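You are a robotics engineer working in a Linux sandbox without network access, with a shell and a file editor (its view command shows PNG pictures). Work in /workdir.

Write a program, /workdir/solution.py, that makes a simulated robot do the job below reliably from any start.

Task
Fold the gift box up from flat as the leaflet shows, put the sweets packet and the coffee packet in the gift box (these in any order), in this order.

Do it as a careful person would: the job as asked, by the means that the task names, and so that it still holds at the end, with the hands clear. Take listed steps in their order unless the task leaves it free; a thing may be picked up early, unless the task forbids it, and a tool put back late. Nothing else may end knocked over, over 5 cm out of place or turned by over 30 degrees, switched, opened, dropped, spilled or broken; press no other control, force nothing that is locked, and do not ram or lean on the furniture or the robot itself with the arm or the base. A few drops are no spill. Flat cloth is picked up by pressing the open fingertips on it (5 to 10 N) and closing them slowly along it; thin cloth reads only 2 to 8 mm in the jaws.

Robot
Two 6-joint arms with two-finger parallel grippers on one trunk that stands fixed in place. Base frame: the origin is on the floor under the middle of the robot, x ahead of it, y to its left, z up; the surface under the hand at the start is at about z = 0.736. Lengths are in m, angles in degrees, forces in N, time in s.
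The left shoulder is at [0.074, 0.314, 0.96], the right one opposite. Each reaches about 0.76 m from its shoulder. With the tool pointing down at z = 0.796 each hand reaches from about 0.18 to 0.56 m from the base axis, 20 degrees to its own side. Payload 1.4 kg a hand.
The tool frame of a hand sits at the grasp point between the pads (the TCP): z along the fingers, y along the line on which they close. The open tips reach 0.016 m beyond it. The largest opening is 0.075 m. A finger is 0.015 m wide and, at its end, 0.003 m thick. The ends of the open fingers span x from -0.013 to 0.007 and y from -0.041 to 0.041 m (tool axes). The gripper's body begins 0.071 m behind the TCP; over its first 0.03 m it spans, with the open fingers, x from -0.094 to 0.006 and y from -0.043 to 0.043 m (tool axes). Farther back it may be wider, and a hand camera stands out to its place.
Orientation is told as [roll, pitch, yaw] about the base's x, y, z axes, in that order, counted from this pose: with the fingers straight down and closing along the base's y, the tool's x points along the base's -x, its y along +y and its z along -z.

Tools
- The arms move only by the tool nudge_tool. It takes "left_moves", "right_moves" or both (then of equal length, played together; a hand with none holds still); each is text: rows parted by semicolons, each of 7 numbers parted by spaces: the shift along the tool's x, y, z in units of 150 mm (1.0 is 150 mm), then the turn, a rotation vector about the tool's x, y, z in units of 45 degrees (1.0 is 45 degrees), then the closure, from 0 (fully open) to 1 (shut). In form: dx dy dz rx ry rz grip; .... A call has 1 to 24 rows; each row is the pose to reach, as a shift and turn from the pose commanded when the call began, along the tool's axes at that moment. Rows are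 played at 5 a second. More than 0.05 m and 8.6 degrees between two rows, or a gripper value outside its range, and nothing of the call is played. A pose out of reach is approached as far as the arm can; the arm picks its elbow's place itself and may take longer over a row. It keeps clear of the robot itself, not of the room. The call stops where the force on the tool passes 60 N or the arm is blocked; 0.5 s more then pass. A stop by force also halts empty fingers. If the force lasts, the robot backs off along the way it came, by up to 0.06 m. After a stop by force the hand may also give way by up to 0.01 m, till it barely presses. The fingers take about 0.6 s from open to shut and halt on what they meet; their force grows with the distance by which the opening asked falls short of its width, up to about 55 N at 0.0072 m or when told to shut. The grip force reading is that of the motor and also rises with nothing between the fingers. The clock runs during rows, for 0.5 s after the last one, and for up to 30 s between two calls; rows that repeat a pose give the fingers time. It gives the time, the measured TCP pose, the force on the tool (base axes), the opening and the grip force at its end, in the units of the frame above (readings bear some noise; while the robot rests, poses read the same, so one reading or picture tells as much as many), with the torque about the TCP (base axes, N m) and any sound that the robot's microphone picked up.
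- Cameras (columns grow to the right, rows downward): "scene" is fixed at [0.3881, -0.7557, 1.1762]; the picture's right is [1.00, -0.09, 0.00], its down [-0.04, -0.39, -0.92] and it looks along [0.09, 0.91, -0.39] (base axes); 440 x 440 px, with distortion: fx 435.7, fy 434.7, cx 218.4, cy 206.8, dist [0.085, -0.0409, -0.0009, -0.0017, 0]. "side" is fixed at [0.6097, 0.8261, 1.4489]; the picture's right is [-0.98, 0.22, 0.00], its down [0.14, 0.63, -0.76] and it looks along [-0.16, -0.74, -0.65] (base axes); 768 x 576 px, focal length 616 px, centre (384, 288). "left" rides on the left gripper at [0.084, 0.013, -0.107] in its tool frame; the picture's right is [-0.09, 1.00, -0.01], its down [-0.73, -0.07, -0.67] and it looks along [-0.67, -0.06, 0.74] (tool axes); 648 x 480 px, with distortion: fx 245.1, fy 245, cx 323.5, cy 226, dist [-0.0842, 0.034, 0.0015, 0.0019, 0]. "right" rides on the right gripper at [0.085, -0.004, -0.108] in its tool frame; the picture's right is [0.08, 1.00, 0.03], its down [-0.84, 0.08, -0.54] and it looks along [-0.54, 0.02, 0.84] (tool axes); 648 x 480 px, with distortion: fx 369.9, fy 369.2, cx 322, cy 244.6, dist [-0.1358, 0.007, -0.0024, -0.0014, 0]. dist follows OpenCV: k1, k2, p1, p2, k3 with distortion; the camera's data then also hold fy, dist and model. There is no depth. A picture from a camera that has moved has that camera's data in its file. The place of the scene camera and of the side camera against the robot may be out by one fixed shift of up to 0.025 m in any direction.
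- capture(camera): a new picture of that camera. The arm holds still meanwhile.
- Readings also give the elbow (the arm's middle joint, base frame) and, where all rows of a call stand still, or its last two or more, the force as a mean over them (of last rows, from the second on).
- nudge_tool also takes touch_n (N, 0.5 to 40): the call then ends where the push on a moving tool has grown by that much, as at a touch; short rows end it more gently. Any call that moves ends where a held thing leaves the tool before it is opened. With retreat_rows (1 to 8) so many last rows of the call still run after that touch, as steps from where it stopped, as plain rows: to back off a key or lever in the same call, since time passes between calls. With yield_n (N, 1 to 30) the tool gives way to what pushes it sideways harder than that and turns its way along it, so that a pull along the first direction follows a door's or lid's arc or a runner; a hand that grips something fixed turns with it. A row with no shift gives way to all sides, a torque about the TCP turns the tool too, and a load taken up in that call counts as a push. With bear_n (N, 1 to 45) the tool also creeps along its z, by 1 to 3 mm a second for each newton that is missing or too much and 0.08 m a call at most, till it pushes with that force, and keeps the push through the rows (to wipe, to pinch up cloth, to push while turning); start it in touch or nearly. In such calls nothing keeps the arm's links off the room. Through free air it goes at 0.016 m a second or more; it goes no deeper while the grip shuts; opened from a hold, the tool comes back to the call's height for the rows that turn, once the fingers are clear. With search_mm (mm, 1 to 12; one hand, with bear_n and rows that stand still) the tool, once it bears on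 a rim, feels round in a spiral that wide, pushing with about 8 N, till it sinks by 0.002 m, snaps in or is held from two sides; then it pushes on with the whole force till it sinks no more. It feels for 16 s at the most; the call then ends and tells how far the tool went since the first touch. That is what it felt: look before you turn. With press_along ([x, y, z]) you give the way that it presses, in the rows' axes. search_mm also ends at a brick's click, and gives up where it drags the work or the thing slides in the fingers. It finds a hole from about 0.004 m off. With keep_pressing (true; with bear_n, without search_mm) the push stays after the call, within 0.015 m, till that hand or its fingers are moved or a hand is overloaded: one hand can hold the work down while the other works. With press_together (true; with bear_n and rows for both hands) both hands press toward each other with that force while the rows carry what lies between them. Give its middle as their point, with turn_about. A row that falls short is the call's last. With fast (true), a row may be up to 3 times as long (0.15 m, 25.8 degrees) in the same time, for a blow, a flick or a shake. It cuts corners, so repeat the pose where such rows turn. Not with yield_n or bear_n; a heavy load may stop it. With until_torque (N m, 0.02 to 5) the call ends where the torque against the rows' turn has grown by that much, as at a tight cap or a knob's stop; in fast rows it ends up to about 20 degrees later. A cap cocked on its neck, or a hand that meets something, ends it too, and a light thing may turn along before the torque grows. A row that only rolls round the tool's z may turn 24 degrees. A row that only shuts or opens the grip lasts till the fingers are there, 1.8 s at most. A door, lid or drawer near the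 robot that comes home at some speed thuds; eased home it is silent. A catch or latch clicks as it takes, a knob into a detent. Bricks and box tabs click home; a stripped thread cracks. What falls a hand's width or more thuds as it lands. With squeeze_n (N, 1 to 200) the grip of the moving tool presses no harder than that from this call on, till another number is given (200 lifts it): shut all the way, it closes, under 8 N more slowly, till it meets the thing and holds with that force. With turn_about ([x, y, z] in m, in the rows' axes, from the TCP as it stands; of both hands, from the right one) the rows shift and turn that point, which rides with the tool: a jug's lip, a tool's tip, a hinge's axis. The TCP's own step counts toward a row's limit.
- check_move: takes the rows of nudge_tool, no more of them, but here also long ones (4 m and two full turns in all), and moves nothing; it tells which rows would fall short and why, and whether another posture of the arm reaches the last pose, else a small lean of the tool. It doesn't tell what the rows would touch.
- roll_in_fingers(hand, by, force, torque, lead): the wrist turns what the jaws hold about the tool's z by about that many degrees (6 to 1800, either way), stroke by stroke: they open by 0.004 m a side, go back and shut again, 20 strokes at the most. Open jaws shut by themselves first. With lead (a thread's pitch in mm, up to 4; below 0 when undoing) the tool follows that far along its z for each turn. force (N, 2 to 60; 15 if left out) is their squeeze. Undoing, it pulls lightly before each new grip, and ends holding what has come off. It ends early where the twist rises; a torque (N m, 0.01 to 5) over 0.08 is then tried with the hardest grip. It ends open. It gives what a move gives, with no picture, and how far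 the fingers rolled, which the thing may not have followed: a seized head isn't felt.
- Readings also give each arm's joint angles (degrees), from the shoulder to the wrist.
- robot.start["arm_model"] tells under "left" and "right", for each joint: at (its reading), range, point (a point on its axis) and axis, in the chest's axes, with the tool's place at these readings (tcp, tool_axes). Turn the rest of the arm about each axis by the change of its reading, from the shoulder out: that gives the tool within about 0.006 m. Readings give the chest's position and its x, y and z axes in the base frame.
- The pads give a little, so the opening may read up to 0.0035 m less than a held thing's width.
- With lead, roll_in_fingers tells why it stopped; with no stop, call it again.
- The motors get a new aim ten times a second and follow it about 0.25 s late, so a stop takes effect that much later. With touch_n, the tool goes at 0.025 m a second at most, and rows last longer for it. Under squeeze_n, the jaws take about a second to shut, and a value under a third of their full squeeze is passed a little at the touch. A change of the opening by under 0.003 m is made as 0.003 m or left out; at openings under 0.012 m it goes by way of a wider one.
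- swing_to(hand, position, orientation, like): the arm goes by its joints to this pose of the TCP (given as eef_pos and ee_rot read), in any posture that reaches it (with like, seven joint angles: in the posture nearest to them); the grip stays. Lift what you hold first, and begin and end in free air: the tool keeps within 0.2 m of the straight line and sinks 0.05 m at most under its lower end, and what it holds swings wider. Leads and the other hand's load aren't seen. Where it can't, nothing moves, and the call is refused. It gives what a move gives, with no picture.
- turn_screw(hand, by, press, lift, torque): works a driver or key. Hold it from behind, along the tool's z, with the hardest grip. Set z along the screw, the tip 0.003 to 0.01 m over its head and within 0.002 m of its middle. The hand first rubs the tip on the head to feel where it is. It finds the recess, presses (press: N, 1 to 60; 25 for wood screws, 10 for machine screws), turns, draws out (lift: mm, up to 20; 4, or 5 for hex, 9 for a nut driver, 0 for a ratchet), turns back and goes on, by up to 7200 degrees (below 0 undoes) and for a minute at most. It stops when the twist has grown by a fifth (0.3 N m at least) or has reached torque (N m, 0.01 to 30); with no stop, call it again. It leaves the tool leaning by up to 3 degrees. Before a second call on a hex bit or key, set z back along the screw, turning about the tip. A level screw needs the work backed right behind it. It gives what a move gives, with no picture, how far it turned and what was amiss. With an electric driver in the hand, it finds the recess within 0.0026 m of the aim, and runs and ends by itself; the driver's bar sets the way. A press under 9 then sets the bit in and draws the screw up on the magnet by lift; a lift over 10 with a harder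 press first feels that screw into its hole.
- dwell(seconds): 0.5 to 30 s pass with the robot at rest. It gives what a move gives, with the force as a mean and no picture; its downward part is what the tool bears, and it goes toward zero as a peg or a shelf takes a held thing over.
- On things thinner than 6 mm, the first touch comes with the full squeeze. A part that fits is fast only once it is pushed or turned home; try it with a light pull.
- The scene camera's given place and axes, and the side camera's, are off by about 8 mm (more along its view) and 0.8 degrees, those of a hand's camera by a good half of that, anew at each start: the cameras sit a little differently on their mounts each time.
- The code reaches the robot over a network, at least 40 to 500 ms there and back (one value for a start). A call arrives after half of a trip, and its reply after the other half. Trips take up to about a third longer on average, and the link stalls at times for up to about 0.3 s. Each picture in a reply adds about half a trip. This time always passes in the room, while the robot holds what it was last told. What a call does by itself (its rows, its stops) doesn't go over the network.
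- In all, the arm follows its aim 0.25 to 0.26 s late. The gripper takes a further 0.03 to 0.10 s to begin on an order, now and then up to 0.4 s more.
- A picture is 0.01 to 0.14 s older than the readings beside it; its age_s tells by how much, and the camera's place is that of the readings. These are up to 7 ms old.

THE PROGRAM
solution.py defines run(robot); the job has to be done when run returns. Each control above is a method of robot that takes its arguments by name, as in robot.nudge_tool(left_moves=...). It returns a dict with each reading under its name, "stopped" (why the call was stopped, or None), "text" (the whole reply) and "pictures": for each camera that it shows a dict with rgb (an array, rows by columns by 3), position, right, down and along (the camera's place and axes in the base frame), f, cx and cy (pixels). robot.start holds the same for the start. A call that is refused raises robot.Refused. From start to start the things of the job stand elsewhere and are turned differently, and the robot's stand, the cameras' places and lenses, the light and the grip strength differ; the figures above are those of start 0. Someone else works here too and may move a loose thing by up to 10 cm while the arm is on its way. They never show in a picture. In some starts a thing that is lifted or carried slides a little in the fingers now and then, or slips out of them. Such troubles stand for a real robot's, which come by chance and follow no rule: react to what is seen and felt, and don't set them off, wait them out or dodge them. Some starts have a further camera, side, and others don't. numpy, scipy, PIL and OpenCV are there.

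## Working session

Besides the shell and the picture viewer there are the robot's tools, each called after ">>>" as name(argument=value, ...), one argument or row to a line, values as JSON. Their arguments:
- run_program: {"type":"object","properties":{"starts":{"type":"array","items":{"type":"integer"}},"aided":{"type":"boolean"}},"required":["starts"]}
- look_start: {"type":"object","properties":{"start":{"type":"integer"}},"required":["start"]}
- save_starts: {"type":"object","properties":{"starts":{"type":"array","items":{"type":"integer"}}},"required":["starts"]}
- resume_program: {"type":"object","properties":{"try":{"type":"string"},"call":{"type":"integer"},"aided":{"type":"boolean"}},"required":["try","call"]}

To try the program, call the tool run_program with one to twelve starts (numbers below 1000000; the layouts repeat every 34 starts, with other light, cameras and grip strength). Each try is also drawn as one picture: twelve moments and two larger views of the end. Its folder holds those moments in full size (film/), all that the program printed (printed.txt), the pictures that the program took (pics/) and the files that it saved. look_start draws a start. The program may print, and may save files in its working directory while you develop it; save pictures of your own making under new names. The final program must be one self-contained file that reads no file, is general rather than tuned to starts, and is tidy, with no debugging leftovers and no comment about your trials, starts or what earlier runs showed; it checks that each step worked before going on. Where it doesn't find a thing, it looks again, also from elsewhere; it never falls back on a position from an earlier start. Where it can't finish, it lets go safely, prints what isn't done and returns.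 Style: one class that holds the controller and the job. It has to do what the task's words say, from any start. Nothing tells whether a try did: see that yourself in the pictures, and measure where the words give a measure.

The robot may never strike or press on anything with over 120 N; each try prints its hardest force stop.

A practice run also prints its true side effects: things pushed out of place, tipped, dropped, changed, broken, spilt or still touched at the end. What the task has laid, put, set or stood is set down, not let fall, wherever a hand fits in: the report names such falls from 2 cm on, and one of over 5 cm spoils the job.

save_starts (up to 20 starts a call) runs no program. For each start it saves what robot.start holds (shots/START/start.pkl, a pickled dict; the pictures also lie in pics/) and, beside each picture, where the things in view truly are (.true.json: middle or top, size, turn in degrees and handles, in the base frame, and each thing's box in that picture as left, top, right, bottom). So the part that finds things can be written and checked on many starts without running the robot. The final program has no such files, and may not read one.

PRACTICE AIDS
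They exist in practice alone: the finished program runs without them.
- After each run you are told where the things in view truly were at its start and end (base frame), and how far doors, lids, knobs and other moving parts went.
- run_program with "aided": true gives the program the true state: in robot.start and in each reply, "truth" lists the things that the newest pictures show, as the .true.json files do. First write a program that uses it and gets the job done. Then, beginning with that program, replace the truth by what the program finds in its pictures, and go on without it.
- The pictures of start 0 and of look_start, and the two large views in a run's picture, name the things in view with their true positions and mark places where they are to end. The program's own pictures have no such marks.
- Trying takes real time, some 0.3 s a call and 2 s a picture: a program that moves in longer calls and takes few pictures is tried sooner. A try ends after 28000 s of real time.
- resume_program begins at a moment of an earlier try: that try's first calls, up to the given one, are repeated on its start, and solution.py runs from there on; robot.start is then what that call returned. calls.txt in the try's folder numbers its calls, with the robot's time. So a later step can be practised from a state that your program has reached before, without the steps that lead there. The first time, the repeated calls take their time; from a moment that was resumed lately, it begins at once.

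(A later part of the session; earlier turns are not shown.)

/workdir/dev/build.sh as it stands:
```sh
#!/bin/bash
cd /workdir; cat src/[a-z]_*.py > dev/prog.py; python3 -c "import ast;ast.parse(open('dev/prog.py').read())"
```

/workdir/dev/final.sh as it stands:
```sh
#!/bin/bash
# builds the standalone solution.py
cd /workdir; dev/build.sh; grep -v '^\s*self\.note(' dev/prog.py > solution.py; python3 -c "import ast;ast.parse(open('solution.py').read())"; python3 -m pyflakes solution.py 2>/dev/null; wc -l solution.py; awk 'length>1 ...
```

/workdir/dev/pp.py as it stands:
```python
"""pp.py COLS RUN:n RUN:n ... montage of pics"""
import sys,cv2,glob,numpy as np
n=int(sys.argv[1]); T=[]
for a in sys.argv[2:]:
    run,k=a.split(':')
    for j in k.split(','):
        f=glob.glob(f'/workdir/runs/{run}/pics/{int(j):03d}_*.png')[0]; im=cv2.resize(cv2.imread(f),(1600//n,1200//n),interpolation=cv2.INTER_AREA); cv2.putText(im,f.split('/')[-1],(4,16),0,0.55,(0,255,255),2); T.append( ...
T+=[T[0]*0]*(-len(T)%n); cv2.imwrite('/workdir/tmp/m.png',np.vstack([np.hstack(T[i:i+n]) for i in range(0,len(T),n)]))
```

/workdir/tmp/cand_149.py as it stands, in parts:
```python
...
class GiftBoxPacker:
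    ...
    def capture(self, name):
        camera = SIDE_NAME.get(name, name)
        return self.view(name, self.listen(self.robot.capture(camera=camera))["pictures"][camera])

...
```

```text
truly, parts that move: gift box left back ear turns from 90 (shut) to 0 (open) degrees: 0 at the start, -13.1 to 150.8 on the way, 89.6 at the end; gift box left inner wall turns from 90 (shut) to 0 (open) degrees: 0 at the start, 0 to 106.6 on the way, 91.3 at the end; gift box left wall top turns from 90 (shut) to 0 (open) degrees: 0 at the start, 0 to 98.2 on the way, 88 at the end; gift box back wall turns from 90 (shut) to 0 (open) degrees: 0 at the start, 0 to 143.3 on the way, 89.4 at the end; gift box right inner wall turns from 90 (shut) to 0 (open) degrees: 0 at the start, -0.1 to 105.6 on the way, 89.1 at the end; gift box right wall top turns from 90 (shut) to 0 (open) degrees: 0 at the start, -0.1 to 98.7 on the way, 90.2 at the end; gift box right back ear turns from 90 (shut) to 0 (open) degrees: 0 at the start, -13.1 to 151.4 on the way, 89.6 at the end; gift box right outer wall turns from 90 (shut) to 0 (open) degrees: 0 at the start, 0 to 90.4 on the way, 89.5 at the end
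The box is folded and both packets are in it.

start 210: the program ran to its end; ended at 1094 s after 698 calls; force stops 0; side effects: none; picture: runs/149_start210/film.png
truly, at the start (base frame, m): gift box middle [0.445, 0.06, 0.733], turned -61.0 degrees; sweets packet middle [0.553, 0.42, 0.747], turned 114.0 degrees; gift box inside top [0.449, 0.062, 0.735], turned -61.0 degrees; coffee packet middle [0.625, -0.343, 0.748], turned -43.0 degrees; gift box left wall top middle [0.362, 0.209, 0.733], turned to 0.0 degrees (shut 90.0, open 0.0); gift box left outer wall middle [0.378, 0.181, 0.733], turned to 0.0 degrees (shut 90.0, open 0.0); gift box left inner wall middle [0.347, 0.237, 0.733], turned to 0.0 degrees (shut 90.0, open 0.0); gift box left front ear middle [0.297, 0.132, 0.733], turned to 0.0 degrees (shut 90.0, open 0.0); gift box left back ear middle [0.462, 0.224, 0.733], turned to 0.0 degrees (shut 90.0, open 0.0); gift box front wall middle [0.362, 0.014, 0.733], turned to 0.0 degrees (shut 90.0, open 0.0); gift box back wall middle [0.529, 0.107, 0.733], turned to 0.0 degrees (shut 90.0, open 0.0); gift box right outer wall middle [0.512, -0.06, 0.733], turned to 0.0 degrees (shut 90.0, open 0.0); gift box right front ear middle [0.429, -0.103, 0.733], turned to 0.0 degrees (shut 90.0, open 0.0); gift box right back ear middle [0.593, -0.011, 0.733], turned to 0.0 degrees (shut 90.0, open 0.0); gift box right wall top middle [0.528, -0.088, 0.733], turned to 0.0 degrees (shut 90.0, open 0.0); leaflet middle [0.737, 0.145, 0.864], turned -78.0 degrees
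truly, at the end (base frame, m): gift box middle [0.393, -0.004, 0.733], turned -93.0 degrees; sweets packet middle [0.391, 0.045, 0.75], turned 177.0 degrees; gift box inside top [0.397, -0.004, 0.735], turned -93.0 degrees; coffee packet middle [0.393, -0.047, 0.751], turned -3.0 degrees; gift box right wall top middle [0.388, -0.109, 0.791], turned to 91.3 degrees (shut 90.0, open 0.0); gift box left wall top middle [0.398, 0.101, 0.791], turned to 88.8 degrees (shut 90.0, open 0.0); gift box right outer wall middle [0.388, -0.113, 0.762], turned to 89.5 degrees (shut 90.0, open 0.0); gift box left outer wall middle [0.399, 0.104, 0.762], turned to 89.5 degrees (shut 90.0, open 0.0); gift box right inner wall middle [0.388, -0.105, 0.762], turned to 88.0 degrees (shut 90.0, open 0.0); gift box right back ear middle [0.425, -0.111, 0.761], turned to 89.6 degrees (shut 90.0, open 0.0); gift box left inner wall middle [0.398, 0.097, 0.763], turned to 90.5 degrees (shut 90.0, open 0.0); gift box right front ear middle [0.351, -0.107, 0.761], turned to 89.6 degrees (shut 90.0, open 0.0); gift box left front ear middle [0.361, 0.103, 0.761], turned to 89.6 degrees (shut 90.0, open 0.0); gift box left back ear middle [0.435, 0.099, 0.761], turned to 89.6 degrees (shut 90.0, open 0.0); gift box back wall middle [0.46, -0.008, 0.762], turned to 89.2 degrees (shut 90.0, open 0.0); gift box front wall middle [0.326, -0.001, 0.762], turned to 89.5 degrees (shut 90.0, open 0.0)
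truly, parts that move: gift box left wall top turns from 90 (shut) to 0 (open) degrees: 0 at the start, -0.1 to 98.4 on the way, 88.8 at the end; gift box left outer wall turns from 90 (shut) to 0 (open) degrees: 0 at the start, 0 to 89.8 on the way, 89.5 at the end; gift box left inner wall turns from 90 (shut) to 0 (open) degrees: 0 at the start, 0 to 107 on the way, 90.5 at the end; gift box left front ear turns from 90 (shut) to 0 (open) degrees: 0 at the start, -19 to 147 on the way, 89.6 at the end; gift box left back ear turns from 90 (shut) to 0 (open) degrees: 0 at the start, 0 to 162.8 on the way, 89.6 at the end; gift box front wall turns from 90 (shut) to 0 (open) degrees: 0 at the start, 0 to 145.3 on the way, 89.5 at the end; gift box back wall turns from 90 (shut) to 0 (open) degrees: 0 at the start, -0.1 to 112.9 on the way, 89.2 at the end; gift box right outer wall turns from 90 (shut) to 0 (open) degrees: 0 at the start, 0 to 90.5 on the way, 89.5 at the end
The box is folded and both packets are in it.

start 211: the program ran to its end; ended at 878 s after 610 calls; force stops 0; side effects: none; picture: runs/149_start211/film.png
truly, at the start (base frame, m): gift box middle [0.497, -0.104, 0.735], turned -66.0 degrees; sweets packet middle [0.42, 0.241, 0.749], turned -172.0 degrees; gift box inside top [0.501, -0.102, 0.737], turned -66.0 degrees; coffee packet middle [0.451, -0.468, 0.752], turned -84.0 degrees; gift box left inner wall middle [0.416, 0.081, 0.735], turned to 0.0 degrees (shut 90.0, open 0.0); gift box left front ear middle [0.356, -0.019, 0.735], turned to 0.0 degrees (shut 90.0, open 0.0); gift box left wall top middle [0.429, 0.052, 0.735], turned to 0.0 degrees (shut 90.0, open 0.0); gift box left outer wall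 middle [0.442, 0.022, 0.735], turned to 0.0 degrees (shut 90.0, open 0.0); gift box right front ear middle [0.465, -0.265, 0.735], turned to 0.0 degrees (shut 90.0, open 0.0); gift box front wall middle [0.409, -0.142, 0.735], turned to 0.0 degrees (shut 90.0, open 0.0); gift box left back ear middle [0.529, 0.057, 0.735], turned to 0.0 degrees (shut 90.0, open 0.0); gift box right outer wall middle [0.552, -0.23, 0.735], turned to 0.0 degrees (shut 90.0, open 0.0); gift box right wall top middle [0.565, -0.259, 0.735], turned to 0.0 degrees (shut 90.0, open 0.0); gift box right inner wall middle [0.578, -0.289, 0.735], turned to 0.0 degrees (shut 90.0, open 0.0); gift box back wall middle [0.585, -0.065, 0.735], turned to 0.0 degrees (shut 90.0, open 0.0); gift box right back ear middle [0.637, -0.189, 0.735], turned to 0.0 degrees (shut 90.0, open 0.0)
truly, at the end (base frame, m): gift box middle [0.382, -0.005, 0.735], turned -93.0 degrees; sweets packet middle [0.384, 0.043, 0.752], turned 177.0 degrees; coffee packet middle [0.371, -0.049, 0.755], turned -3.0 degrees; gift box right wall top middle [0.377, -0.11, 0.793], turned to 93.7 degrees (shut 90.0, open 0.0); gift box left wall top middle [0.387, 0.1, 0.793], turned to 88.7 degrees (shut 90.0, open 0.0); gift box right outer wall middle [0.377, -0.113, 0.764], turned to 89.5 degrees (shut 90.0, open 0.0); gift box left outer wall middle [0.387, 0.104, 0.764], turned to 89.5 degrees (shut 90.0, open 0.0); gift box left inner wall middle [0.387, 0.096, 0.765], turned to 90.6 degrees (shut 90.0, open 0.0); gift box right inner wall middle [0.377, -0.106, 0.764], turned to 85.6 degrees (shut 90.0, open 0.0); gift box right back ear middle [0.414, -0.112, 0.763], turned to 89.6 degrees (shut 90.0, open 0.0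); gift box left front ear middle [0.35, 0.102, 0.763], turned to 89.6 degrees (shut 90.0, open 0.0); gift box right front ear middle [0.34, -0.108, 0.763], turned to 89.6 degrees (shut 90.0, open 0.0); gift box left back ear middle [0.424, 0.098, 0.763], turned to 89.6 degrees (shut 90.0, open 0.0); gift box back wall middle [0.449, -0.008, 0.764], turned to 89.3 degrees (shut 90.0, open 0.0); gift box front wall middle [0.315, -0.002, 0.764], turned to 89.5 degrees (shut 90.0, open 0.0); leaflet middle [0.783, 0.024, 0.866], turned -65.0 degrees
truly, parts that move: gift box left inner wall turns from 90 (shut) to 0 (open) degrees: 0 at the start, 0 to 107.3 on the way, 90.6 at the end; gift box left front ear turns from 90 (shut) to 0 (open) degrees: 0 at the start, -14.1 to 142.8 on the way, 89.6 at the end; gift box left wall top turns from 90 (shut) to 0 (open) degrees: 0 at the start, 0 to 99.5 on the way, 88.7 at the end; gift box left outer wall turns from 90 (shut) to 0 (open) degrees: 0 at the start, 0 to 90.4 on the way, 89.5 at the end; gift box right front ear turns from 90 (shut) to 0 (open) degrees: 0 at the start, -14.1 to 152 on the way, 89.6 at the end; gift box front wall turns from 90 (shut) to 0 (open) degrees: 0 at the start, 0 to 143.8 on the way, 89.5 at the end; gift box left back ear turns from 90 (shut) to 0 (open) degrees: 0 at the start, 0 to 161.2 on the way, 89.6 at the end; gift box right outer wall turns from 90 (shut) to 0 (open) degrees: 0 at the start, 0 to 90.5 on the way, 89.5 at the end
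Setback with raising the long walls: the wall has slipped out of the jaws
The box is folded and both packets are in it.

start 212: the program ran to its end; ended at 993 s after 613 calls; force stops 0; side effects: none; picture: runs/149_start212/film.png
truly, at the start (base frame, m): gift box middle [0.424, -0.102, 0.74], turned -98.0 degrees; sweets packet middle [0.518, 0.249, 0.753], turned 151.0 degrees; gift box inside top [0.428, -0.103, 0.741], turned -98.0 degrees; coffee packet middle [0.533, -0.456, 0.754], turned 104.0 degrees; gift box right inner wall middle [0.395, -0.302, 0.74], turned to 0.0 degrees (shut 90.0, open 0.0); gift box right wall top middle [0.399, -0.27, 0.74], turned to 0.0 degrees (shut 90.0, open 0.0); gift box right front ear middle [0.311, -0.221, 0.74], turned to 0.0 degrees (shut 90.0, open 0.0); gift box right outer wall middle [0.404, -0.238, 0.74], turned to 0.0 degrees (shut 90.0, open 0.0); gift box left inner wall middle [0.454, 0.097, 0.74], turned to 0.0 degrees (shut 90.0, open 0.0); gift box left front ear middle [0.351, 0.045, 0.74], turned to 0.0 degrees (shut 90.0, open 0.0); gift box right back ear middle [0.498, -0.249, 0.74], turned to 0.0 degrees (shut 90.0, open 0.0)
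truly, at the end (base frame, m): gift box middle [0.395, -0.007, 0.74], turned -93.0 degrees; sweets packet middle [0.397, 0.039, 0.756], turned 177.0 degrees; gift box inside top [0.399, -0.007, 0.741], turned -93.0 degrees; coffee packet middle [0.389, -0.052, 0.757], turned 177.0 degrees; gift box right wall top middle [0.389, -0.112, 0.798], turned to 92.6 degrees (shut 90.0, open 0.0); gift box left wall top middle [0.401, 0.098, 0.798], turned to 87.1 degrees (shut 90.0, open 0.0); gift box right outer wall middle [0.388, -0.116, 0.769], turned to 89.5 degrees (shut 90.0, open 0.0); gift box right inner wall middle [0.389, -0.108, 0.769], turned to 86.7 degrees (shut 90.0, open 0.0); gift box right back ear middle [0.426, -0.114, 0.768], turned to 89.6 degrees (shut 90.0, open 0.0); gift box left outer wall middle [0.401, 0.101, 0.769], turned to 89.5 degrees (shut 90.0, open 0.0); gift box right front ear middle [0.352, -0.11, 0.768], turned to 89.6 degrees (shut 90.0, open 0.0); gift box left inner wall middle [0.401, 0.094, 0.77], turned to 92.2 degrees (shut 90.0, open 0.0); gift box left front ear middle [0.364, 0.1, 0.768], turned to 89.6 degrees (shut 90.0, open 0.0); gift box left back ear middle [0.438, 0.096, 0.768], turned to 89.6 degrees (shut 90.0, open 0.0); gift box back wall middle [0.462, -0.011, 0.769], turned to 89.3 degrees (shut 90.0, open 0.0); gift box front wall middle [0.328, -0.003, 0.769], turned to 89.5 degrees (shut 90.0, open 0.0)
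truly, parts that move: gift box right inner wall turns from 90 (shut) to 0 (open) degrees: 0 at the start, -1 to 106.8 on the way, 86.7 at the end; gift box right wall top turns from 90 (shut) to 0 (open) degrees: 0 at the start, -0.9 to 98.9 on the way, 92.6 at the end; gift box right front ear turns from 90 (shut) to 0 (open) degrees: 0 at the start, -17.5 to 147.9 on the way, 89.6 at the end; gift box right outer wall turns from 90 (shut) to 0 (open) degrees: 0 at the start, 0 to 90.4 on the way, 89.5 at the end; gift box left inner wall turns from 90 (shut) to 0 (open) degrees: 0 at the start, 0 to 105.3 on the way, 92.2 at the end; gift box left front ear turns from 90 (shut) to 0 (open) degrees: 0 at the start, -17.5 to 148.3 on the way, 89.6 at the end; gift box right back ear turns from 90 (shut) to 0 (open) degrees: 0 at the start, -0.1 to 164.4 on the way, 89.6 at the end; gift box left wall top turns from 90 (shut) to 0 (open) degrees: 0 at the start, 0 to 98.7 on the way, 87.1 at the end
The box is folded and both packets are in it.

start 213: the program ran to its end; ended at 971 s after 692 calls; force stops 0; side effects: none; picture: runs/149_start213/film.png
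truly, at the start (base frame, m): gift box middle [0.44, -0.061, 0.736], turned 133.0 degrees; sweets packet middle [0.23, 0.28, 0.75], turned -165.0 degrees; gift box inside top [0.438, -0.063, 0.737], turned 133.0 degrees; coffee packet middle [0.448, -0.308, 0.751], turned 111.0 degrees; gift box back wall middle [0.37, -0.126, 0.736], turned to 0.0 degrees (shut 90.0, open 0.0); gift box left back ear middle [0.463, -0.223, 0.736], turned to 0.0 degrees (shut 90.0, open 0.0); gift box right inner wall middle [0.303, 0.087, 0.736], turned to 0.0 degrees (shut 90.0, open 0.0); gift box right back ear middle [0.28, -0.026, 0.736], turned to 0.0 degrees (shut 90.0, open 0.0); gift box right wall top middle [0.325, 0.064, 0.736], turned to 0.0 degrees (shut 90.0, open 0.0); gift box right outer wall middle [0.347, 0.04, 0.736], turned to 0.0 degrees (shut 90.0, open 0.0); gift box left outer wall middle [0.534, -0.161, 0.736], turned to 0.0 degrees (shut 90.0, open 0.0); gift box left wall top middle [0.556, -0.185, 0.736], turned to 0.0 degrees (shut 90.0, open 0.0); gift box right front ear middle [0.418, 0.102, 0.736], turned to 0.0 degrees (shut 90.0, open 0.0); gift box left inner wall middle [0.578, -0.208, 0.736], turned to 0.0 degrees (shut 90.0, open 0.0); gift box front wall middle [0.511, 0.005, 0.736], turned to 0.0 degrees (shut 90.0, open 0.0); gift box left front ear middle [0.601, -0.095, 0.736], turned to 0.0 degrees (shut 90.0, open 0.0)
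truly, at the end (base frame, m): gift box middle [0.378, 0.001, 0.736], turned 90.0 degrees; sweets packet middle [0.376, 0.048, 0.753], turned -180.0 degrees; gift box inside top [0.374, 0.001, 0.737], turned 90.0 degrees; coffee packet middle [0.376, -0.045, 0.754], turned -180.0 degrees; gift box left wall top middle [0.378, -0.104, 0.794], turned to 93.5 degrees (shut 90.0, open 0.0); gift box right wall top middle [0.379, 0.107, 0.794], turned to 92.4 degrees (shut 90.0, open 0.0); gift box left outer wall middle [0.377, -0.107, 0.765], turned to 89.5 degrees (shut 90.0, open 0.0); gift box right outer wall middle [0.379, 0.11, 0.765], turned to 89.5 degrees (shut 90.0, open 0.0); gift box left inner wall middle [0.378, -0.1, 0.765], turned to 85.8 degrees (shut 90.0, open 0.0); gift box right inner wall middle [0.379, 0.103, 0.765], turned to 86.8 degrees (shut 90.0, open 0.0); gift box left front ear middle [0.415, -0.104, 0.764], turned to 89.6 degrees (shut 90.0, open 0.0); gift box right back ear middle [0.342, 0.107, 0.764], turned to 89.6 degrees (shut 90.0, open 0.0); gift box left back ear middle [0.341, -0.103, 0.764], turned to 89.6 degrees (shut 90.0, open 0.0); gift box right front ear middle [0.416, 0.106, 0.764], turned to 89.6 degrees (shut 90.0, open 0.0); gift box front wall middle [0.445, 0.001, 0.765], turned to 89.2 degrees (shut 90.0, open 0.0); gift box back wall middle [0.312, 0.002, 0.765], turned to 89.4 degrees (shut 90.0, open 0.0)
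truly, parts that move: gift box back wall turns from 90 (shut) to 0 (open) degrees: 0 at the start, 0 to 141.9 on the way, 89.4 at the end; gift box left back ear turns from 90 (shut) to 0 (open) degrees: 0 at the start, -11.1 to 150.6 on the way, 89.6 at the end; gift box right inner wall turns from 90 (shut) to 0 (open) degrees: 0 at the start, 0 to 106.2 on the way, 86.8 at the end; gift box right back ear turns from 90 (shut) to 0 (open) degrees: 0 at the start, -11.1 to 147.6 on the way, 89.6 at the end; gift box right wall top turns from 90 (shut) to 0 (open) degrees: 0 at the start, 0 to 98.6 on the way, 92.4 at the end; gift box right outer wall turns from 90 (shut) to 0 (open) degrees: 0 at the start, 0 to 90.4 on the way, 89.5 at the end; gift box left outer wall turns from 90 (shut) to 0 (open) degrees: 0 at the start, 0 to 90.4 on the way, 89.5 at the end; gift box left wall top turns from 90 (shut) to 0 (open) degrees: 0 at the start, 0 to 98.5 on the way, 93.5 at the end
The box is folded and both packets are in it.

start 215: the program ran to its end; ended at 943 s after 618 calls; force stops 0; side effects: none; picture: runs/149_start215/film.png
truly, at the start (base frame, m): gift box middle [0.369, -0.134, 0.736], turned 64.0 degrees; sweets packet middle [0.308, 0.24, 0.75], turned -121.0 degrees; gift box inside top [0.365, -0.132, 0.737], turned 64.0 degrees; coffee packet middle [0.34, -0.505, 0.752], turned 122.0 degrees; gift box right back ear middle [0.344, 0.028, 0.736], turned to 0.0 degrees (shut 90.0, open 0.0); gift box left inner wall middle [0.279, -0.315, 0.736], turned to 0.0 degrees (shut 90.0, open 0.0); gift box left wall top middle [0.293, -0.286, 0.736], turned to 0.0 degrees (shut 90.0, open 0.0); gift box left front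 ear middle [0.393, -0.297, 0.736], turned to 0.0 degrees (shut 90.0, open 0.0); gift box back wall middle [0.283, -0.092, 0.736], turned to 0.0 degrees (shut 90.0, open 0.0); gift box left outer wall middle [0.307, -0.257, 0.736], turned to 0.0 degrees (shut 90.0, open 0.0); gift box right outer wall middle [0.43, -0.011, 0.736], turned to 0.0 degrees (shut 90.0, open 0.0); gift box right wall top middle [0.444, 0.018, 0.736], turned to 0.0 degrees (shut 90.0, open 0.0); gift box right inner wall middle [0.458, 0.047, 0.736], turned to 0.0 degrees (shut 90.0, open 0.0); gift box left back ear middle [0.224, -0.213, 0.736], turned to 0.0 degrees (shut 90.0, open 0.0); gift box front wall middle [0.454, -0.177, 0.736], turned to 0.0 degrees (shut 90.0, open 0.0); gift box right front ear middle [0.513, -0.055, 0.736], turned to 0.0 degrees (shut 90.0, open 0.0)
truly, at the end (base frame, m): gift box middle [0.392, -0.004, 0.736], turned 90.0 degrees; sweets packet middle [0.385, 0.043, 0.753], turned -179.0 degrees; gift box inside top [0.388, -0.004, 0.737], turned 90.0 degrees; coffee packet middle [0.386, -0.048, 0.755], turned -180.0 degrees; gift box left wall top middle [0.391, -0.109, 0.794], turned to 91.5 degrees (shut 90.0, open 0.0); gift box right wall top middle [0.393, 0.102, 0.794], turned to 88.4 degrees (shut 90.0, open 0.0); gift box left outer wall middle [0.391, -0.112, 0.765], turned to 89.5 degrees (shut 90.0, open 0.0); gift box left inner wall middle [0.391, -0.105, 0.765], turned to 87.8 degrees (shut 90.0, open 0.0); gift box right outer wall middle [0.393, 0.105, 0.765], turned to 89.5 degrees (shut 90.0, open 0.0); gift box left back ear middle [0.354, -0.108, 0.764], turned to 89.6 degrees (shut 90.0, open 0.0); gift box left front ear middle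 [0.428, -0.109, 0.764], turned to 89.6 degrees (shut 90.0, open 0.0); gift box right inner wall middle [0.393, 0.098, 0.765], turned to 90.9 degrees (shut 90.0, open 0.0); gift box right front ear middle [0.43, 0.101, 0.764], turned to 89.6 degrees (shut 90.0, open 0.0); gift box back wall middle [0.325, -0.003, 0.765], turned to 89.5 degrees (shut 90.0, open 0.0); gift box front wall middle [0.459, -0.004, 0.765], turned to 89.3 degrees (shut 90.0, open 0.0); leaflet middle [0.759, -0.143, 0.867], turned -77.0 degrees
truly, parts that move: gift box right back ear turns from 90 (shut) to 0 (open) degrees: 0 at the start, -7.9 to 148.7 on the way, 89.6 at the end; gift box left inner wall turns from 90 (shut) to 0 (open) degrees: 0 at the start, 0 to 108.3 on the way, 87.8 at the end; gift box left wall top turns from 90 (shut) to 0 (open) degrees: 0 at the start, 0 to 99.4 on the way, 91.5 at the end; gift box left front ear turns from 90 (shut) to 0 (open) degrees: 0 at the start, 0 to 160.6 on the way, 89.6 at the end; gift box back wall turns from 90 (shut) to 0 (open) degrees: 0 at the start, 0 to 141.2 on the way, 89.5 at the end; gift box left outer wall turns from 90 (shut) to 0 (open) degrees: 0 at the start, 0 to 90.5 on the way, 89.5 at the end; gift box right outer wall turns from 90 (shut) to 0 (open) degrees: 0 at the start, 0 to 90.4 on the way, 89.5 at the end; gift box right wall top turns from 90 (shut) to 0 (open) degrees: 0 at the start, 0 to 99.6 on the way, 88.4 at the end
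The box is folded and both packets are in it.

start 230: the program ran to its end; ended at 1040 s after 663 calls; force stops 0; side effects: none; picture: runs/149_start230/film.png
truly, at the start (base frame, m): gift box middle [0.365, -0.008, 0.737], turned -106.0 degrees; sweets packet middle [0.428, 0.265, 0.749], turned 166.0 degrees; gift box inside top [0.369, -0.009, 0.738], turned -106.0 degrees; coffee packet middle [0.432, -0.356, 0.751], turned -33.0 degrees; gift box right outer wall middle [0.327, -0.14, 0.737], turned to 0.0 degrees (shut 90.0, open 0.0); gift box right wall top middle [0.318, -0.171, 0.737], turned to 0.0 degrees (shut 90.0, open 0.0); gift box right front ear middle [0.237, -0.111, 0.737], turned to 0.0 degrees (shut 90.0, open 0.0); gift box right inner wall middle [0.309, -0.202, 0.737], turned to 0.0 degrees (shut 90.0, open 0.0); gift box right back ear middle [0.418, -0.164, 0.737], turned to 0.0 degrees (shut 90.0, open 0.0); gift box front wall middle [0.273, 0.018, 0.737], turned to 0.0 degrees (shut 90.0, open 0.0); gift box back wall middle [0.457, -0.035, 0.737], turned to 0.0 degrees (shut 90.0, open 0.0); gift box left outer wall middle [0.403, 0.124, 0.737], turned to 0.0 degrees (shut 90.0, open 0.0); gift box left front ear middle [0.312, 0.147, 0.737], turned to 0.0 degrees (shut 90.0, open 0.0); gift box left back ear middle [0.493, 0.095, 0.737], turned to 0.0 degrees (shut 90.0, open 0.0); gift box left wall top middle [0.412, 0.155, 0.737], turned to 0.0 degrees (shut 90.0, open 0.0); gift box left inner wall middle [0.421, 0.186, 0.737], turned to 0.0 degrees (shut 90.0, open 0.0)
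truly, at the end (base frame, m): gift box middle [0.381, -0.005, 0.737], turned -92.0 degrees; sweets packet middle [0.38, 0.042, 0.752], turned 178.0 degrees; gift box inside top [0.385, -0.005, 0.738], turned -92.0 degrees; coffee packet middle [0.376, -0.051, 0.754], turned -2.0 degrees; gift box right wall top middle [0.377, -0.11, 0.795], turned to 84.2 degrees (shut 90.0, open 0.0); gift box left wall top middle [0.385, 0.1, 0.795], turned to 90.7 degrees (shut 90.0, open 0.0); gift box right outer wall middle [0.377, -0.113, 0.766], turned to 89.5 degrees (shut 90.0, open 0.0); gift box right inner wall middle [0.377, -0.106, 0.767], turned to 95.0 degrees (shut 90.0, open 0.0); gift box left outer wall middle [0.385, 0.104, 0.766], turned to 89.5 degrees (shut 90.0, open 0.0); gift box right back ear middle [0.414, -0.111, 0.765], turned to 89.6 degrees (shut 90.0, open 0.0); gift box left inner wall middle [0.384, 0.096, 0.766], turned to 88.6 degrees (shut 90.0, open 0.0); gift box right front ear middle [0.34, -0.109, 0.765], turned to 89.6 degrees (shut 90.0, open 0.0); gift box left front ear middle [0.348, 0.102, 0.765], turned to 89.6 degrees (shut 90.0, open 0.0); gift box left back ear middle [0.422, 0.099, 0.765], turned to 89.6 degrees (shut 90.0, open 0.0); gift box back wall middle [0.447, -0.007, 0.766], turned to 89.2 degrees (shut 90.0, open 0.0); gift box front wall middle [0.314, -0.002, 0.766], turned to 89.4 degrees (shut 90.0, open 0.0)
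truly, parts that move: gift box right outer wall turns from 90 (shut) to 0 (open) degrees: 0 at the start, 0 to 90.4 on the way, 89.5 at the end; gift box right wall top turns from 90 (shut) to 0 (open) degrees: 0 at the start, 0 to 98 on the way, 84.2 at the end; gift box right front ear turns from 90 (shut) to 0 (open) degrees: 0 at the start, -18.1 to 144.8 on the way, 89.6 at the end; gift box right inner wall turns from 90 (shut) to 0 (open) degrees: 0 at the start, 0 to 107.5 on the way, 95 at the end; gift box right back ear turns from 90 (shut) to 0 (open) degrees: 0 at the start, 0 to 156.4 on the way, 89.6 at the end; gift box front wall turns from 90 (shut) to 0 (open) degrees: 0 at the start, 0 to 144.7 on the way, 89.4 at the end; gift box back wall turns from 90 (shut) to 0 (open) degrees: 0 at the start, 0 to 112.5 on the way, 89.2 at the end; gift box left outer wall turns from 90 (shut) to 0 (open) degrees: 0 at the start, 0 to 90.4 on the way, 89.5 at the end
The box is folded and both packets are in it.
```

```bash
cd /workdir; cp tmp/cand_149.py tmp/fallback_149.py; ls runs/149_start206/pics | grep png | tr '\n' ' '; grep -n swing runs/149_start206/calls.txt
```

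```text
000_left.png 000_right.png 000_scene.png 000_side.png 005_scene.png 006_side.png 007_left.png 008_right.png 010_scene.png 011_side.png 012_left.png 013_right.png 015_scene.png 016_side.png 017_left.png 018_right.png 020_scene.png 021_side.png 022_left.png 023_right.png 025_scene.png 026_side.png 027_left.png 028_right.png 034_left.png 090_left.png 092_scene.png 093_side.png 094_left.png 095_right.png 105_scene.png 106_side.png 107_left.png 108_right.png 126_scene.png 127_side.png 128_left.png 129_right.png 139_scene.png 140_side.png 141_left.png 142_right.png 158_scene.png 159_side.png 160_left.png 161_right.png 178_scene.png 179_side.png 180_left.png 181_right.png 197_scene.png 198_side.png 199_left.png 200_right.png 208_scene.png 209_side.png 210_left.png 227_scene.png 228_side.png 229_left.png 238_scene.png 239_side.png 240_left.png 244_scene.png 245_side.png 246_left.png 247_right.png 255_scene.png 256_side.png 257_left.png 265_scene.png 266_side.png 267_left.png 271_scene.png 272_side.png 273_left.png 274_right.png 282_scene.png 283_side.png 284_right.png 292_scene.png 293_side.png 294_right.png 298_scene.png 299_side.png 300_left.png 301_right.png 310_scene.png 311_side.png 312_left.png 313_right.png 323_scene.png 324_side.png 325_left.png 326_right.png 336_scene.png 337_side.png 338_left.png 339_right.png 347_scene.png 348_side.png 349_right.png 357_scene.png 358_side.png 359_right.png 363_scene.png 364_side.png 365_right.png 387_scene.png 388_side.png 389_right.png 399_scene.png 400_side.png 401_right.png 405_scene.png 406_side.png 407_right.png 411_scene.png 412_side.png 413_left.png 414_right.png 422_scene.png 423_side.png 424_left.png 449_scene.png 450_side.png 451_left.png 461_scene.png 462_side.png 463_left.png 467_scene.png 468_side.png 469_left.png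 473_scene.png 474_side.png 475_left.png 476_right.png 480_left.png 500_scene.png 501_side.png 502_left.png 503_right.png 504_left.png 506_left.png 508_scene.png 509_side.png 510_left.png 511_right.png 518_scene.png 519_side.png 520_left.png 521_right.png 525_right.png 598_scene.png 599_side.png 600_left.png 601_right.png 602_right.png 604_right.png 606_scene.png 607_side.png 608_left.png 609_right.png 616_scene.png 617_side.png 618_left.png 619_right.png 1:1 0.8 s swing_to
2:2 1.7 s swing_to
278:278 424.8 s swing_to
279:279 425.6 s swing_to
290:290 449.7 s swing_to
291:291 450.6 s swing_to
302:302 474.1 s swing_to
303:303 475.0 s swing_to
```

View /workdir/runs/149_start206/film.png

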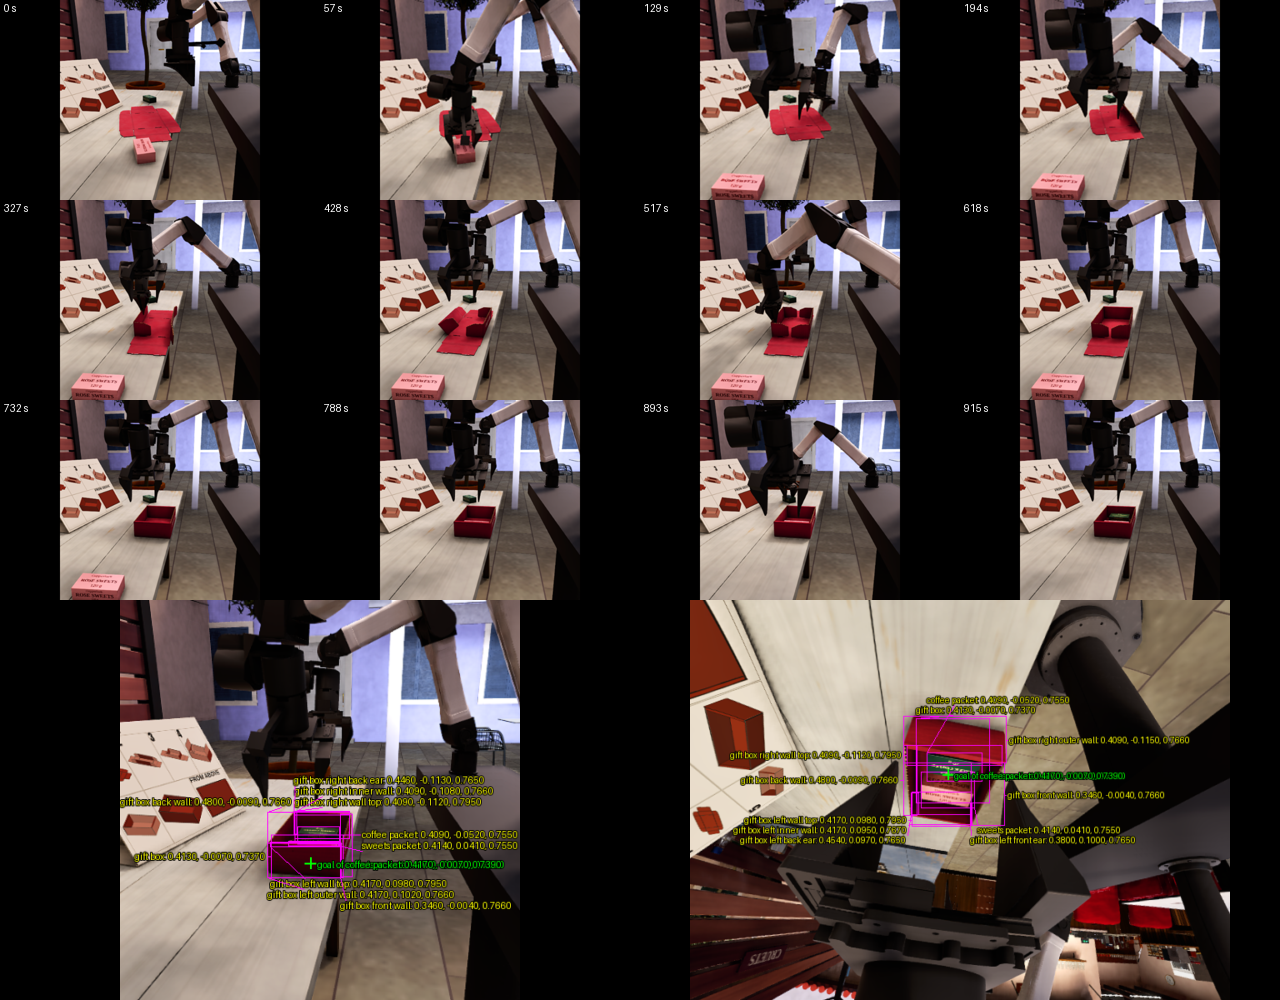

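```bash
cd /workdir && python dev/pp.py 4 149_start206:128,141,160,180,199,246,300,312,325,338,298,336; sed -n '268,316p' runs/149_start206/calls.txt | awk '{printf "%s:%s%s ",$1,$2,substr($4,1,1)}'
```

```text
268:410.9n 269:411.1c 270:411.4c 271:411.6c 272:411.9c 273:414.9n 274:416.2n 275:417.9n 276:420.1n 277:423.9n 278:424.8s 279:425.6s 280:427.5n 281:427.7c 282:427.9c 283:428.2c 284:428.5c 285:439.3n 286:440.6n 287:442.4n 288:444.7n 289:448.8n 290:449.7s 291:450.6s 292:452.5n 293:452.6c 294:452.9c 295:453.2c 296:453.4c 297:464.0n 298:465.3n 299:467.1n 300:469.6n 301:473.2n 302:474.1s 303:475.0s 304:476.9n 305:477.1c 306:477.3c 307:477.6c 308:477.9c 309:488.6n 310:489.9n 311:491.8n 312:494.3n 313:495.4n 314:496.9n 315:498.8n 316:498.9c 
```

View /workdir/tmp/m.png

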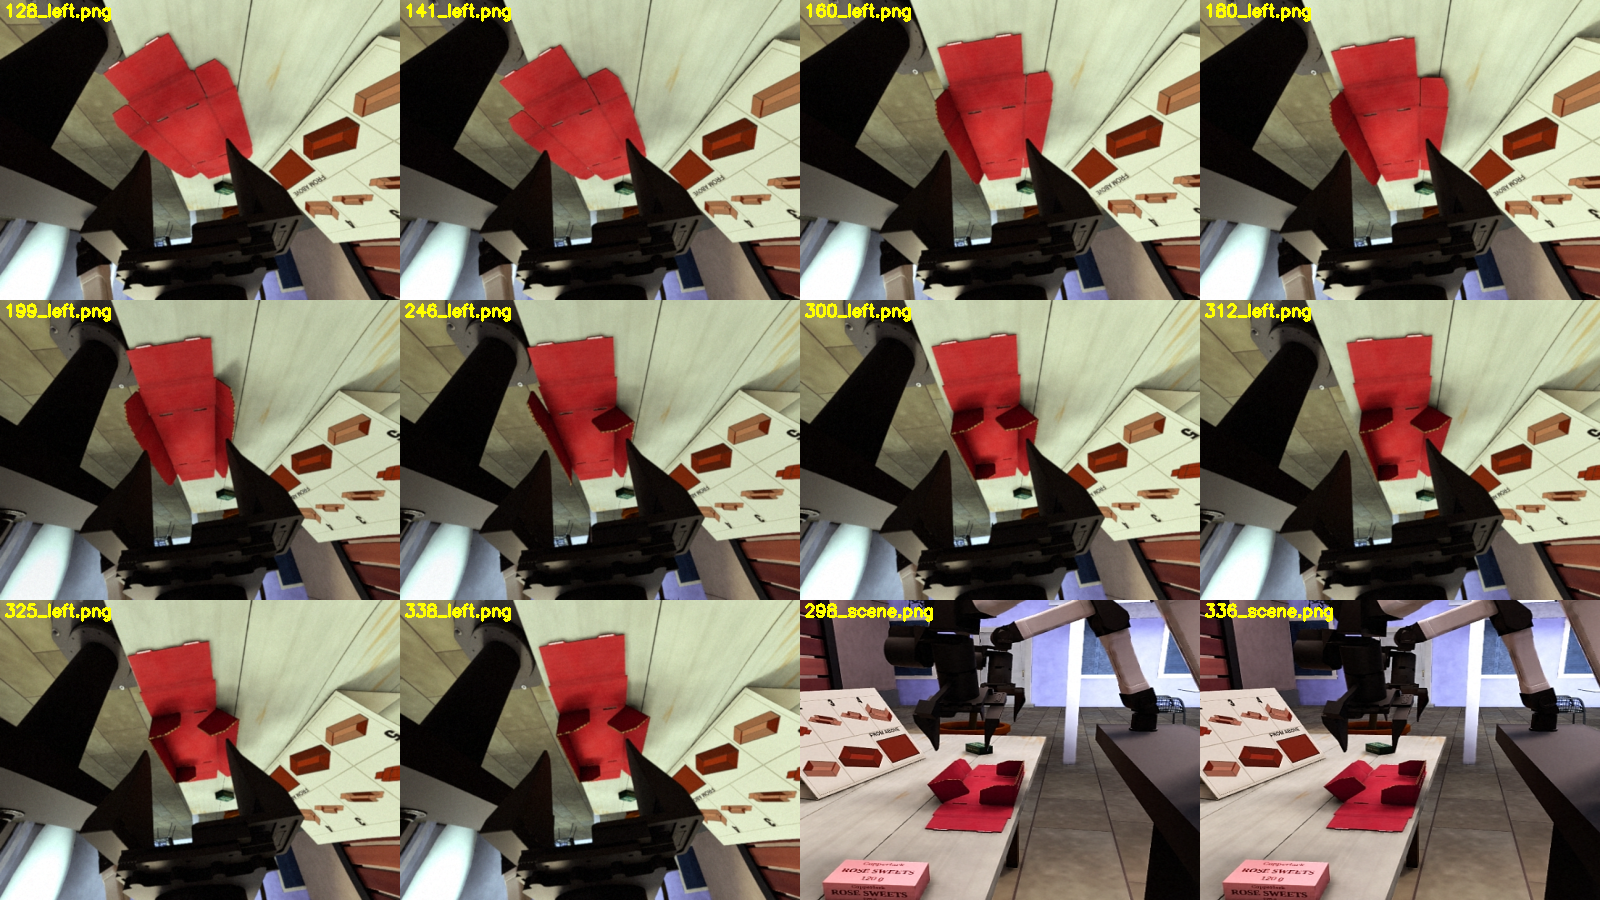

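```bash
cd /workdir; cat > solution.py <<'EOF'
def run(robot):
    r=robot.start
    print({k:r[k] for k in ('left_eef_pos','left_ee_rot','left_width','left_force')})
    for c in ('scene','side','right','left'):
        t=robot.capture(camera=c)
    for x in t['truth']:
        if x['name'] in('gift box','gift box back wall'): print(x['name'],x['centre'],x.get('yaw'),x.get('now'))
EOF
```

```text
(no output)
```

>>> resume_program(
  try="149_start206",
  call=274,
  aided=true,
)

```text
start 206: the program ran to its end; ended at 417 s after 4 calls; force stops 0; side effects: giftbox back is still touched; picture: runs/150_start206/film.png
truly, at the start (base frame, m): gift box middle [0.471, -0.083, 0.737], turned -72.0 degrees; sweets packet middle [0.425, 0.223, 0.752], turned 111.0 degrees; gift box inside top [0.475, -0.081, 0.739], turned -72.0 degrees; coffee packet middle [0.516, -0.419, 0.752], turned -49.0 degrees; gift box left front ear middle [0.34, 0.017, 0.737], turned to 0.0 degrees (shut 90.0, open 0.0); gift box left inner wall middle [0.41, 0.11, 0.737], turned to 0.0 degrees (shut 90.0, open 0.0); gift box left wall top middle [0.419, 0.079, 0.737], turned to 0.0 degrees (shut 90.0, open 0.0); gift box left outer wall middle [0.429, 0.049, 0.737], turned to 0.0 degrees (shut 90.0, open 0.0); gift box front wall middle [0.38, -0.112, 0.737], turned to 0.0 degrees (shut 90.0, open 0.0); gift box left back ear middle [0.52, 0.074, 0.737], turned to 0.0 degrees (shut 90.0, open 0.0); gift box back wall middle [0.562, -0.053, 0.737], turned to 0.0 degrees (shut 90.0, open 0.0); gift box right front ear middle [0.422, -0.239, 0.737], turned to 0.0 degrees (shut 90.0, open 0.0); gift box right outer wall middle [0.513, -0.214, 0.737], turned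 to 0.0 degrees (shut 90.0, open 0.0); gift box right wall top middle [0.522, -0.244, 0.737], turned to 0.0 degrees (shut 90.0, open 0.0); gift box right inner wall middle [0.532, -0.275, 0.737], turned to 0.0 degrees (shut 90.0, open 0.0)
truly, at the end (base frame, m): gift box middle [0.439, -0.008, 0.771], turned -91.0 degrees; sweets packet middle [0.489, 0.402, 0.752], turned -179.0 degrees; gift box inside top [0.443, -0.008, 0.77], turned -91.0 degrees; coffee packet middle [0.516, -0.419, 0.752], turned -49.0 degrees; gift box left back ear middle [0.514, 0.095, 0.775], turned to 91.2 degrees (shut 90.0, open 0.0); gift box back wall middle [0.524, -0.009, 0.748], turned to 50.6 degrees (shut 90.0, open 0.0); gift box left outer wall middle [0.441, 0.13, 0.771], turned to 0.0 degrees (shut 90.0, open 0.0); gift box left front ear middle [0.422, 0.101, 0.815], turned to 82.7 degrees (shut 90.0, open 0.0); gift box left wall top middle [0.442, 0.162, 0.771], turned to -0.0 degrees (shut 90.0, open 0.0); gift box right front ear middle [0.418, -0.114, 0.815], turned to 87.5 degrees (shut 90.0, open 0.0); gift box front wall middle [0.394, -0.007, 0.83], turned to 87.2 degrees (shut 90.0, open 0.0); gift box right inner wall middle [0.435, -0.21, 0.771], turned to 0.0 degrees (shut 90.0, open 0.0); gift box right wall top middle [0.436, -0.178, 0.771], turned to -0.0 degrees (shut 90.0, open 0.0); gift box left inner wall middle [0.442, 0.194, 0.771], turned to -0.0 degrees (shut 90.0, open 0.0); gift box right outer wall middle [0.436, -0.145, 0.771], turned to 0.1 degrees (shut 90.0, open 0.0); gift box right back ear middle [0.52, -0.144, 0.748], turned to 0.3 degrees (shut 90.0, open 0.0)
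truly, parts that move: gift box left front ear turns from 90 (shut) to 0 (open) degrees: 0 at the start, -27.8 to 143.7 on the way, 82.7 at the end; gift box left inner wall turns from 90 (shut) to 0 (open) degrees: 0 at the start, 0 to 0 on the way, -0 at the end; gift box left wall top turns from 90 (shut) to 0 (open) degrees: 0 at the start, 0 to 0 on the way, -0 at the end; gift box left outer wall turns from 90 (shut) to 0 (open) degrees: 0 at the start, 0 to 0.3 on the way, 0 at the end; gift box front wall turns from 90 (shut) to 0 (open) degrees: 0 at the start, -0.1 to 148.5 on the way, 87.2 at the end; gift box left back ear turns from 90 (shut) to 0 (open) degrees: 0 at the start, 0 to 158.8 on the way, 91.2 at the end; gift box back wall turns from 90 (shut) to 0 (open) degrees: 0 at the start, 0 to 113.3 on the way, 50.6 at the end; gift box right front ear turns from 90 (shut) to 0 (open) degrees: 0 at the start, -27.8 to 151.8 on the way, 87.5 at the end
{'left_eef_pos': [0.518, 0.0478, 0.7789], 'left_ee_rot': [-6.1, -21.6, -87.5], 'left_width': 0.045, 'left_force': [1.4, -1.0, 1.7]}
gift box [0.439, -0.008, 0.771] -91.0 None
gift box back wall [0.524, -0.009, 0.748] None 50.6
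```

```bash
cd /workdir && cp solution.py tmp/probe.py; cp tmp/cand_149.py solution.py; d=$(ls runs | tail -1); ls runs/$d/pics | grep png
```

```text
317_scene.png
318_side.png
319_right.png
320_left.png
```

```bash
cd /workdir && python dev/pp.py 3 150_start206:317,318,320 149_start206:299,300,301
```

```text
(no output)
```

View /workdir/tmp/m.png

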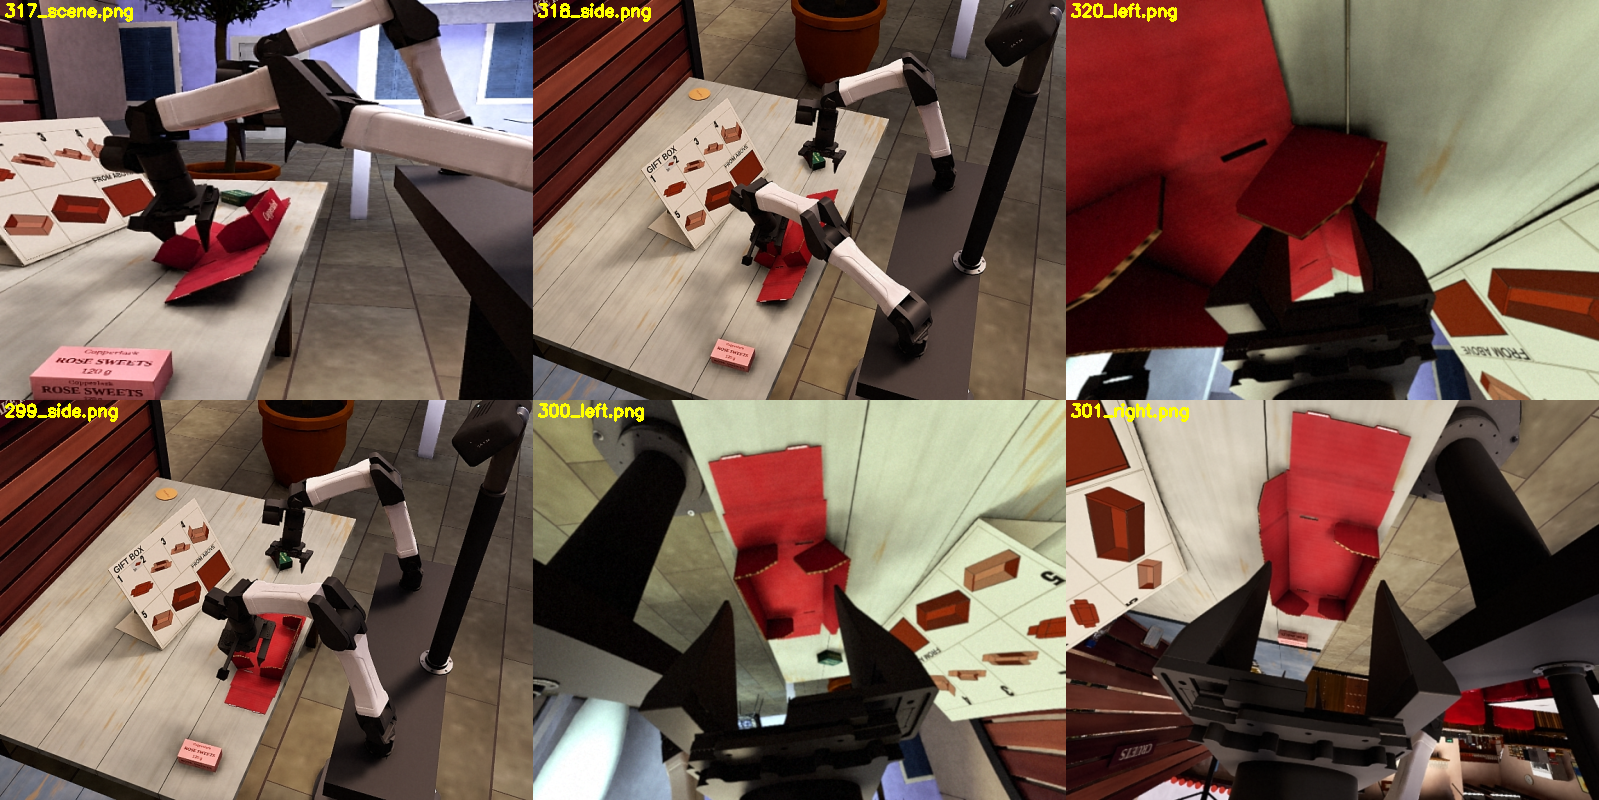

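```bash
cd /workdir && cp tmp/probe.py solution.py
```

```text
(no output)
```

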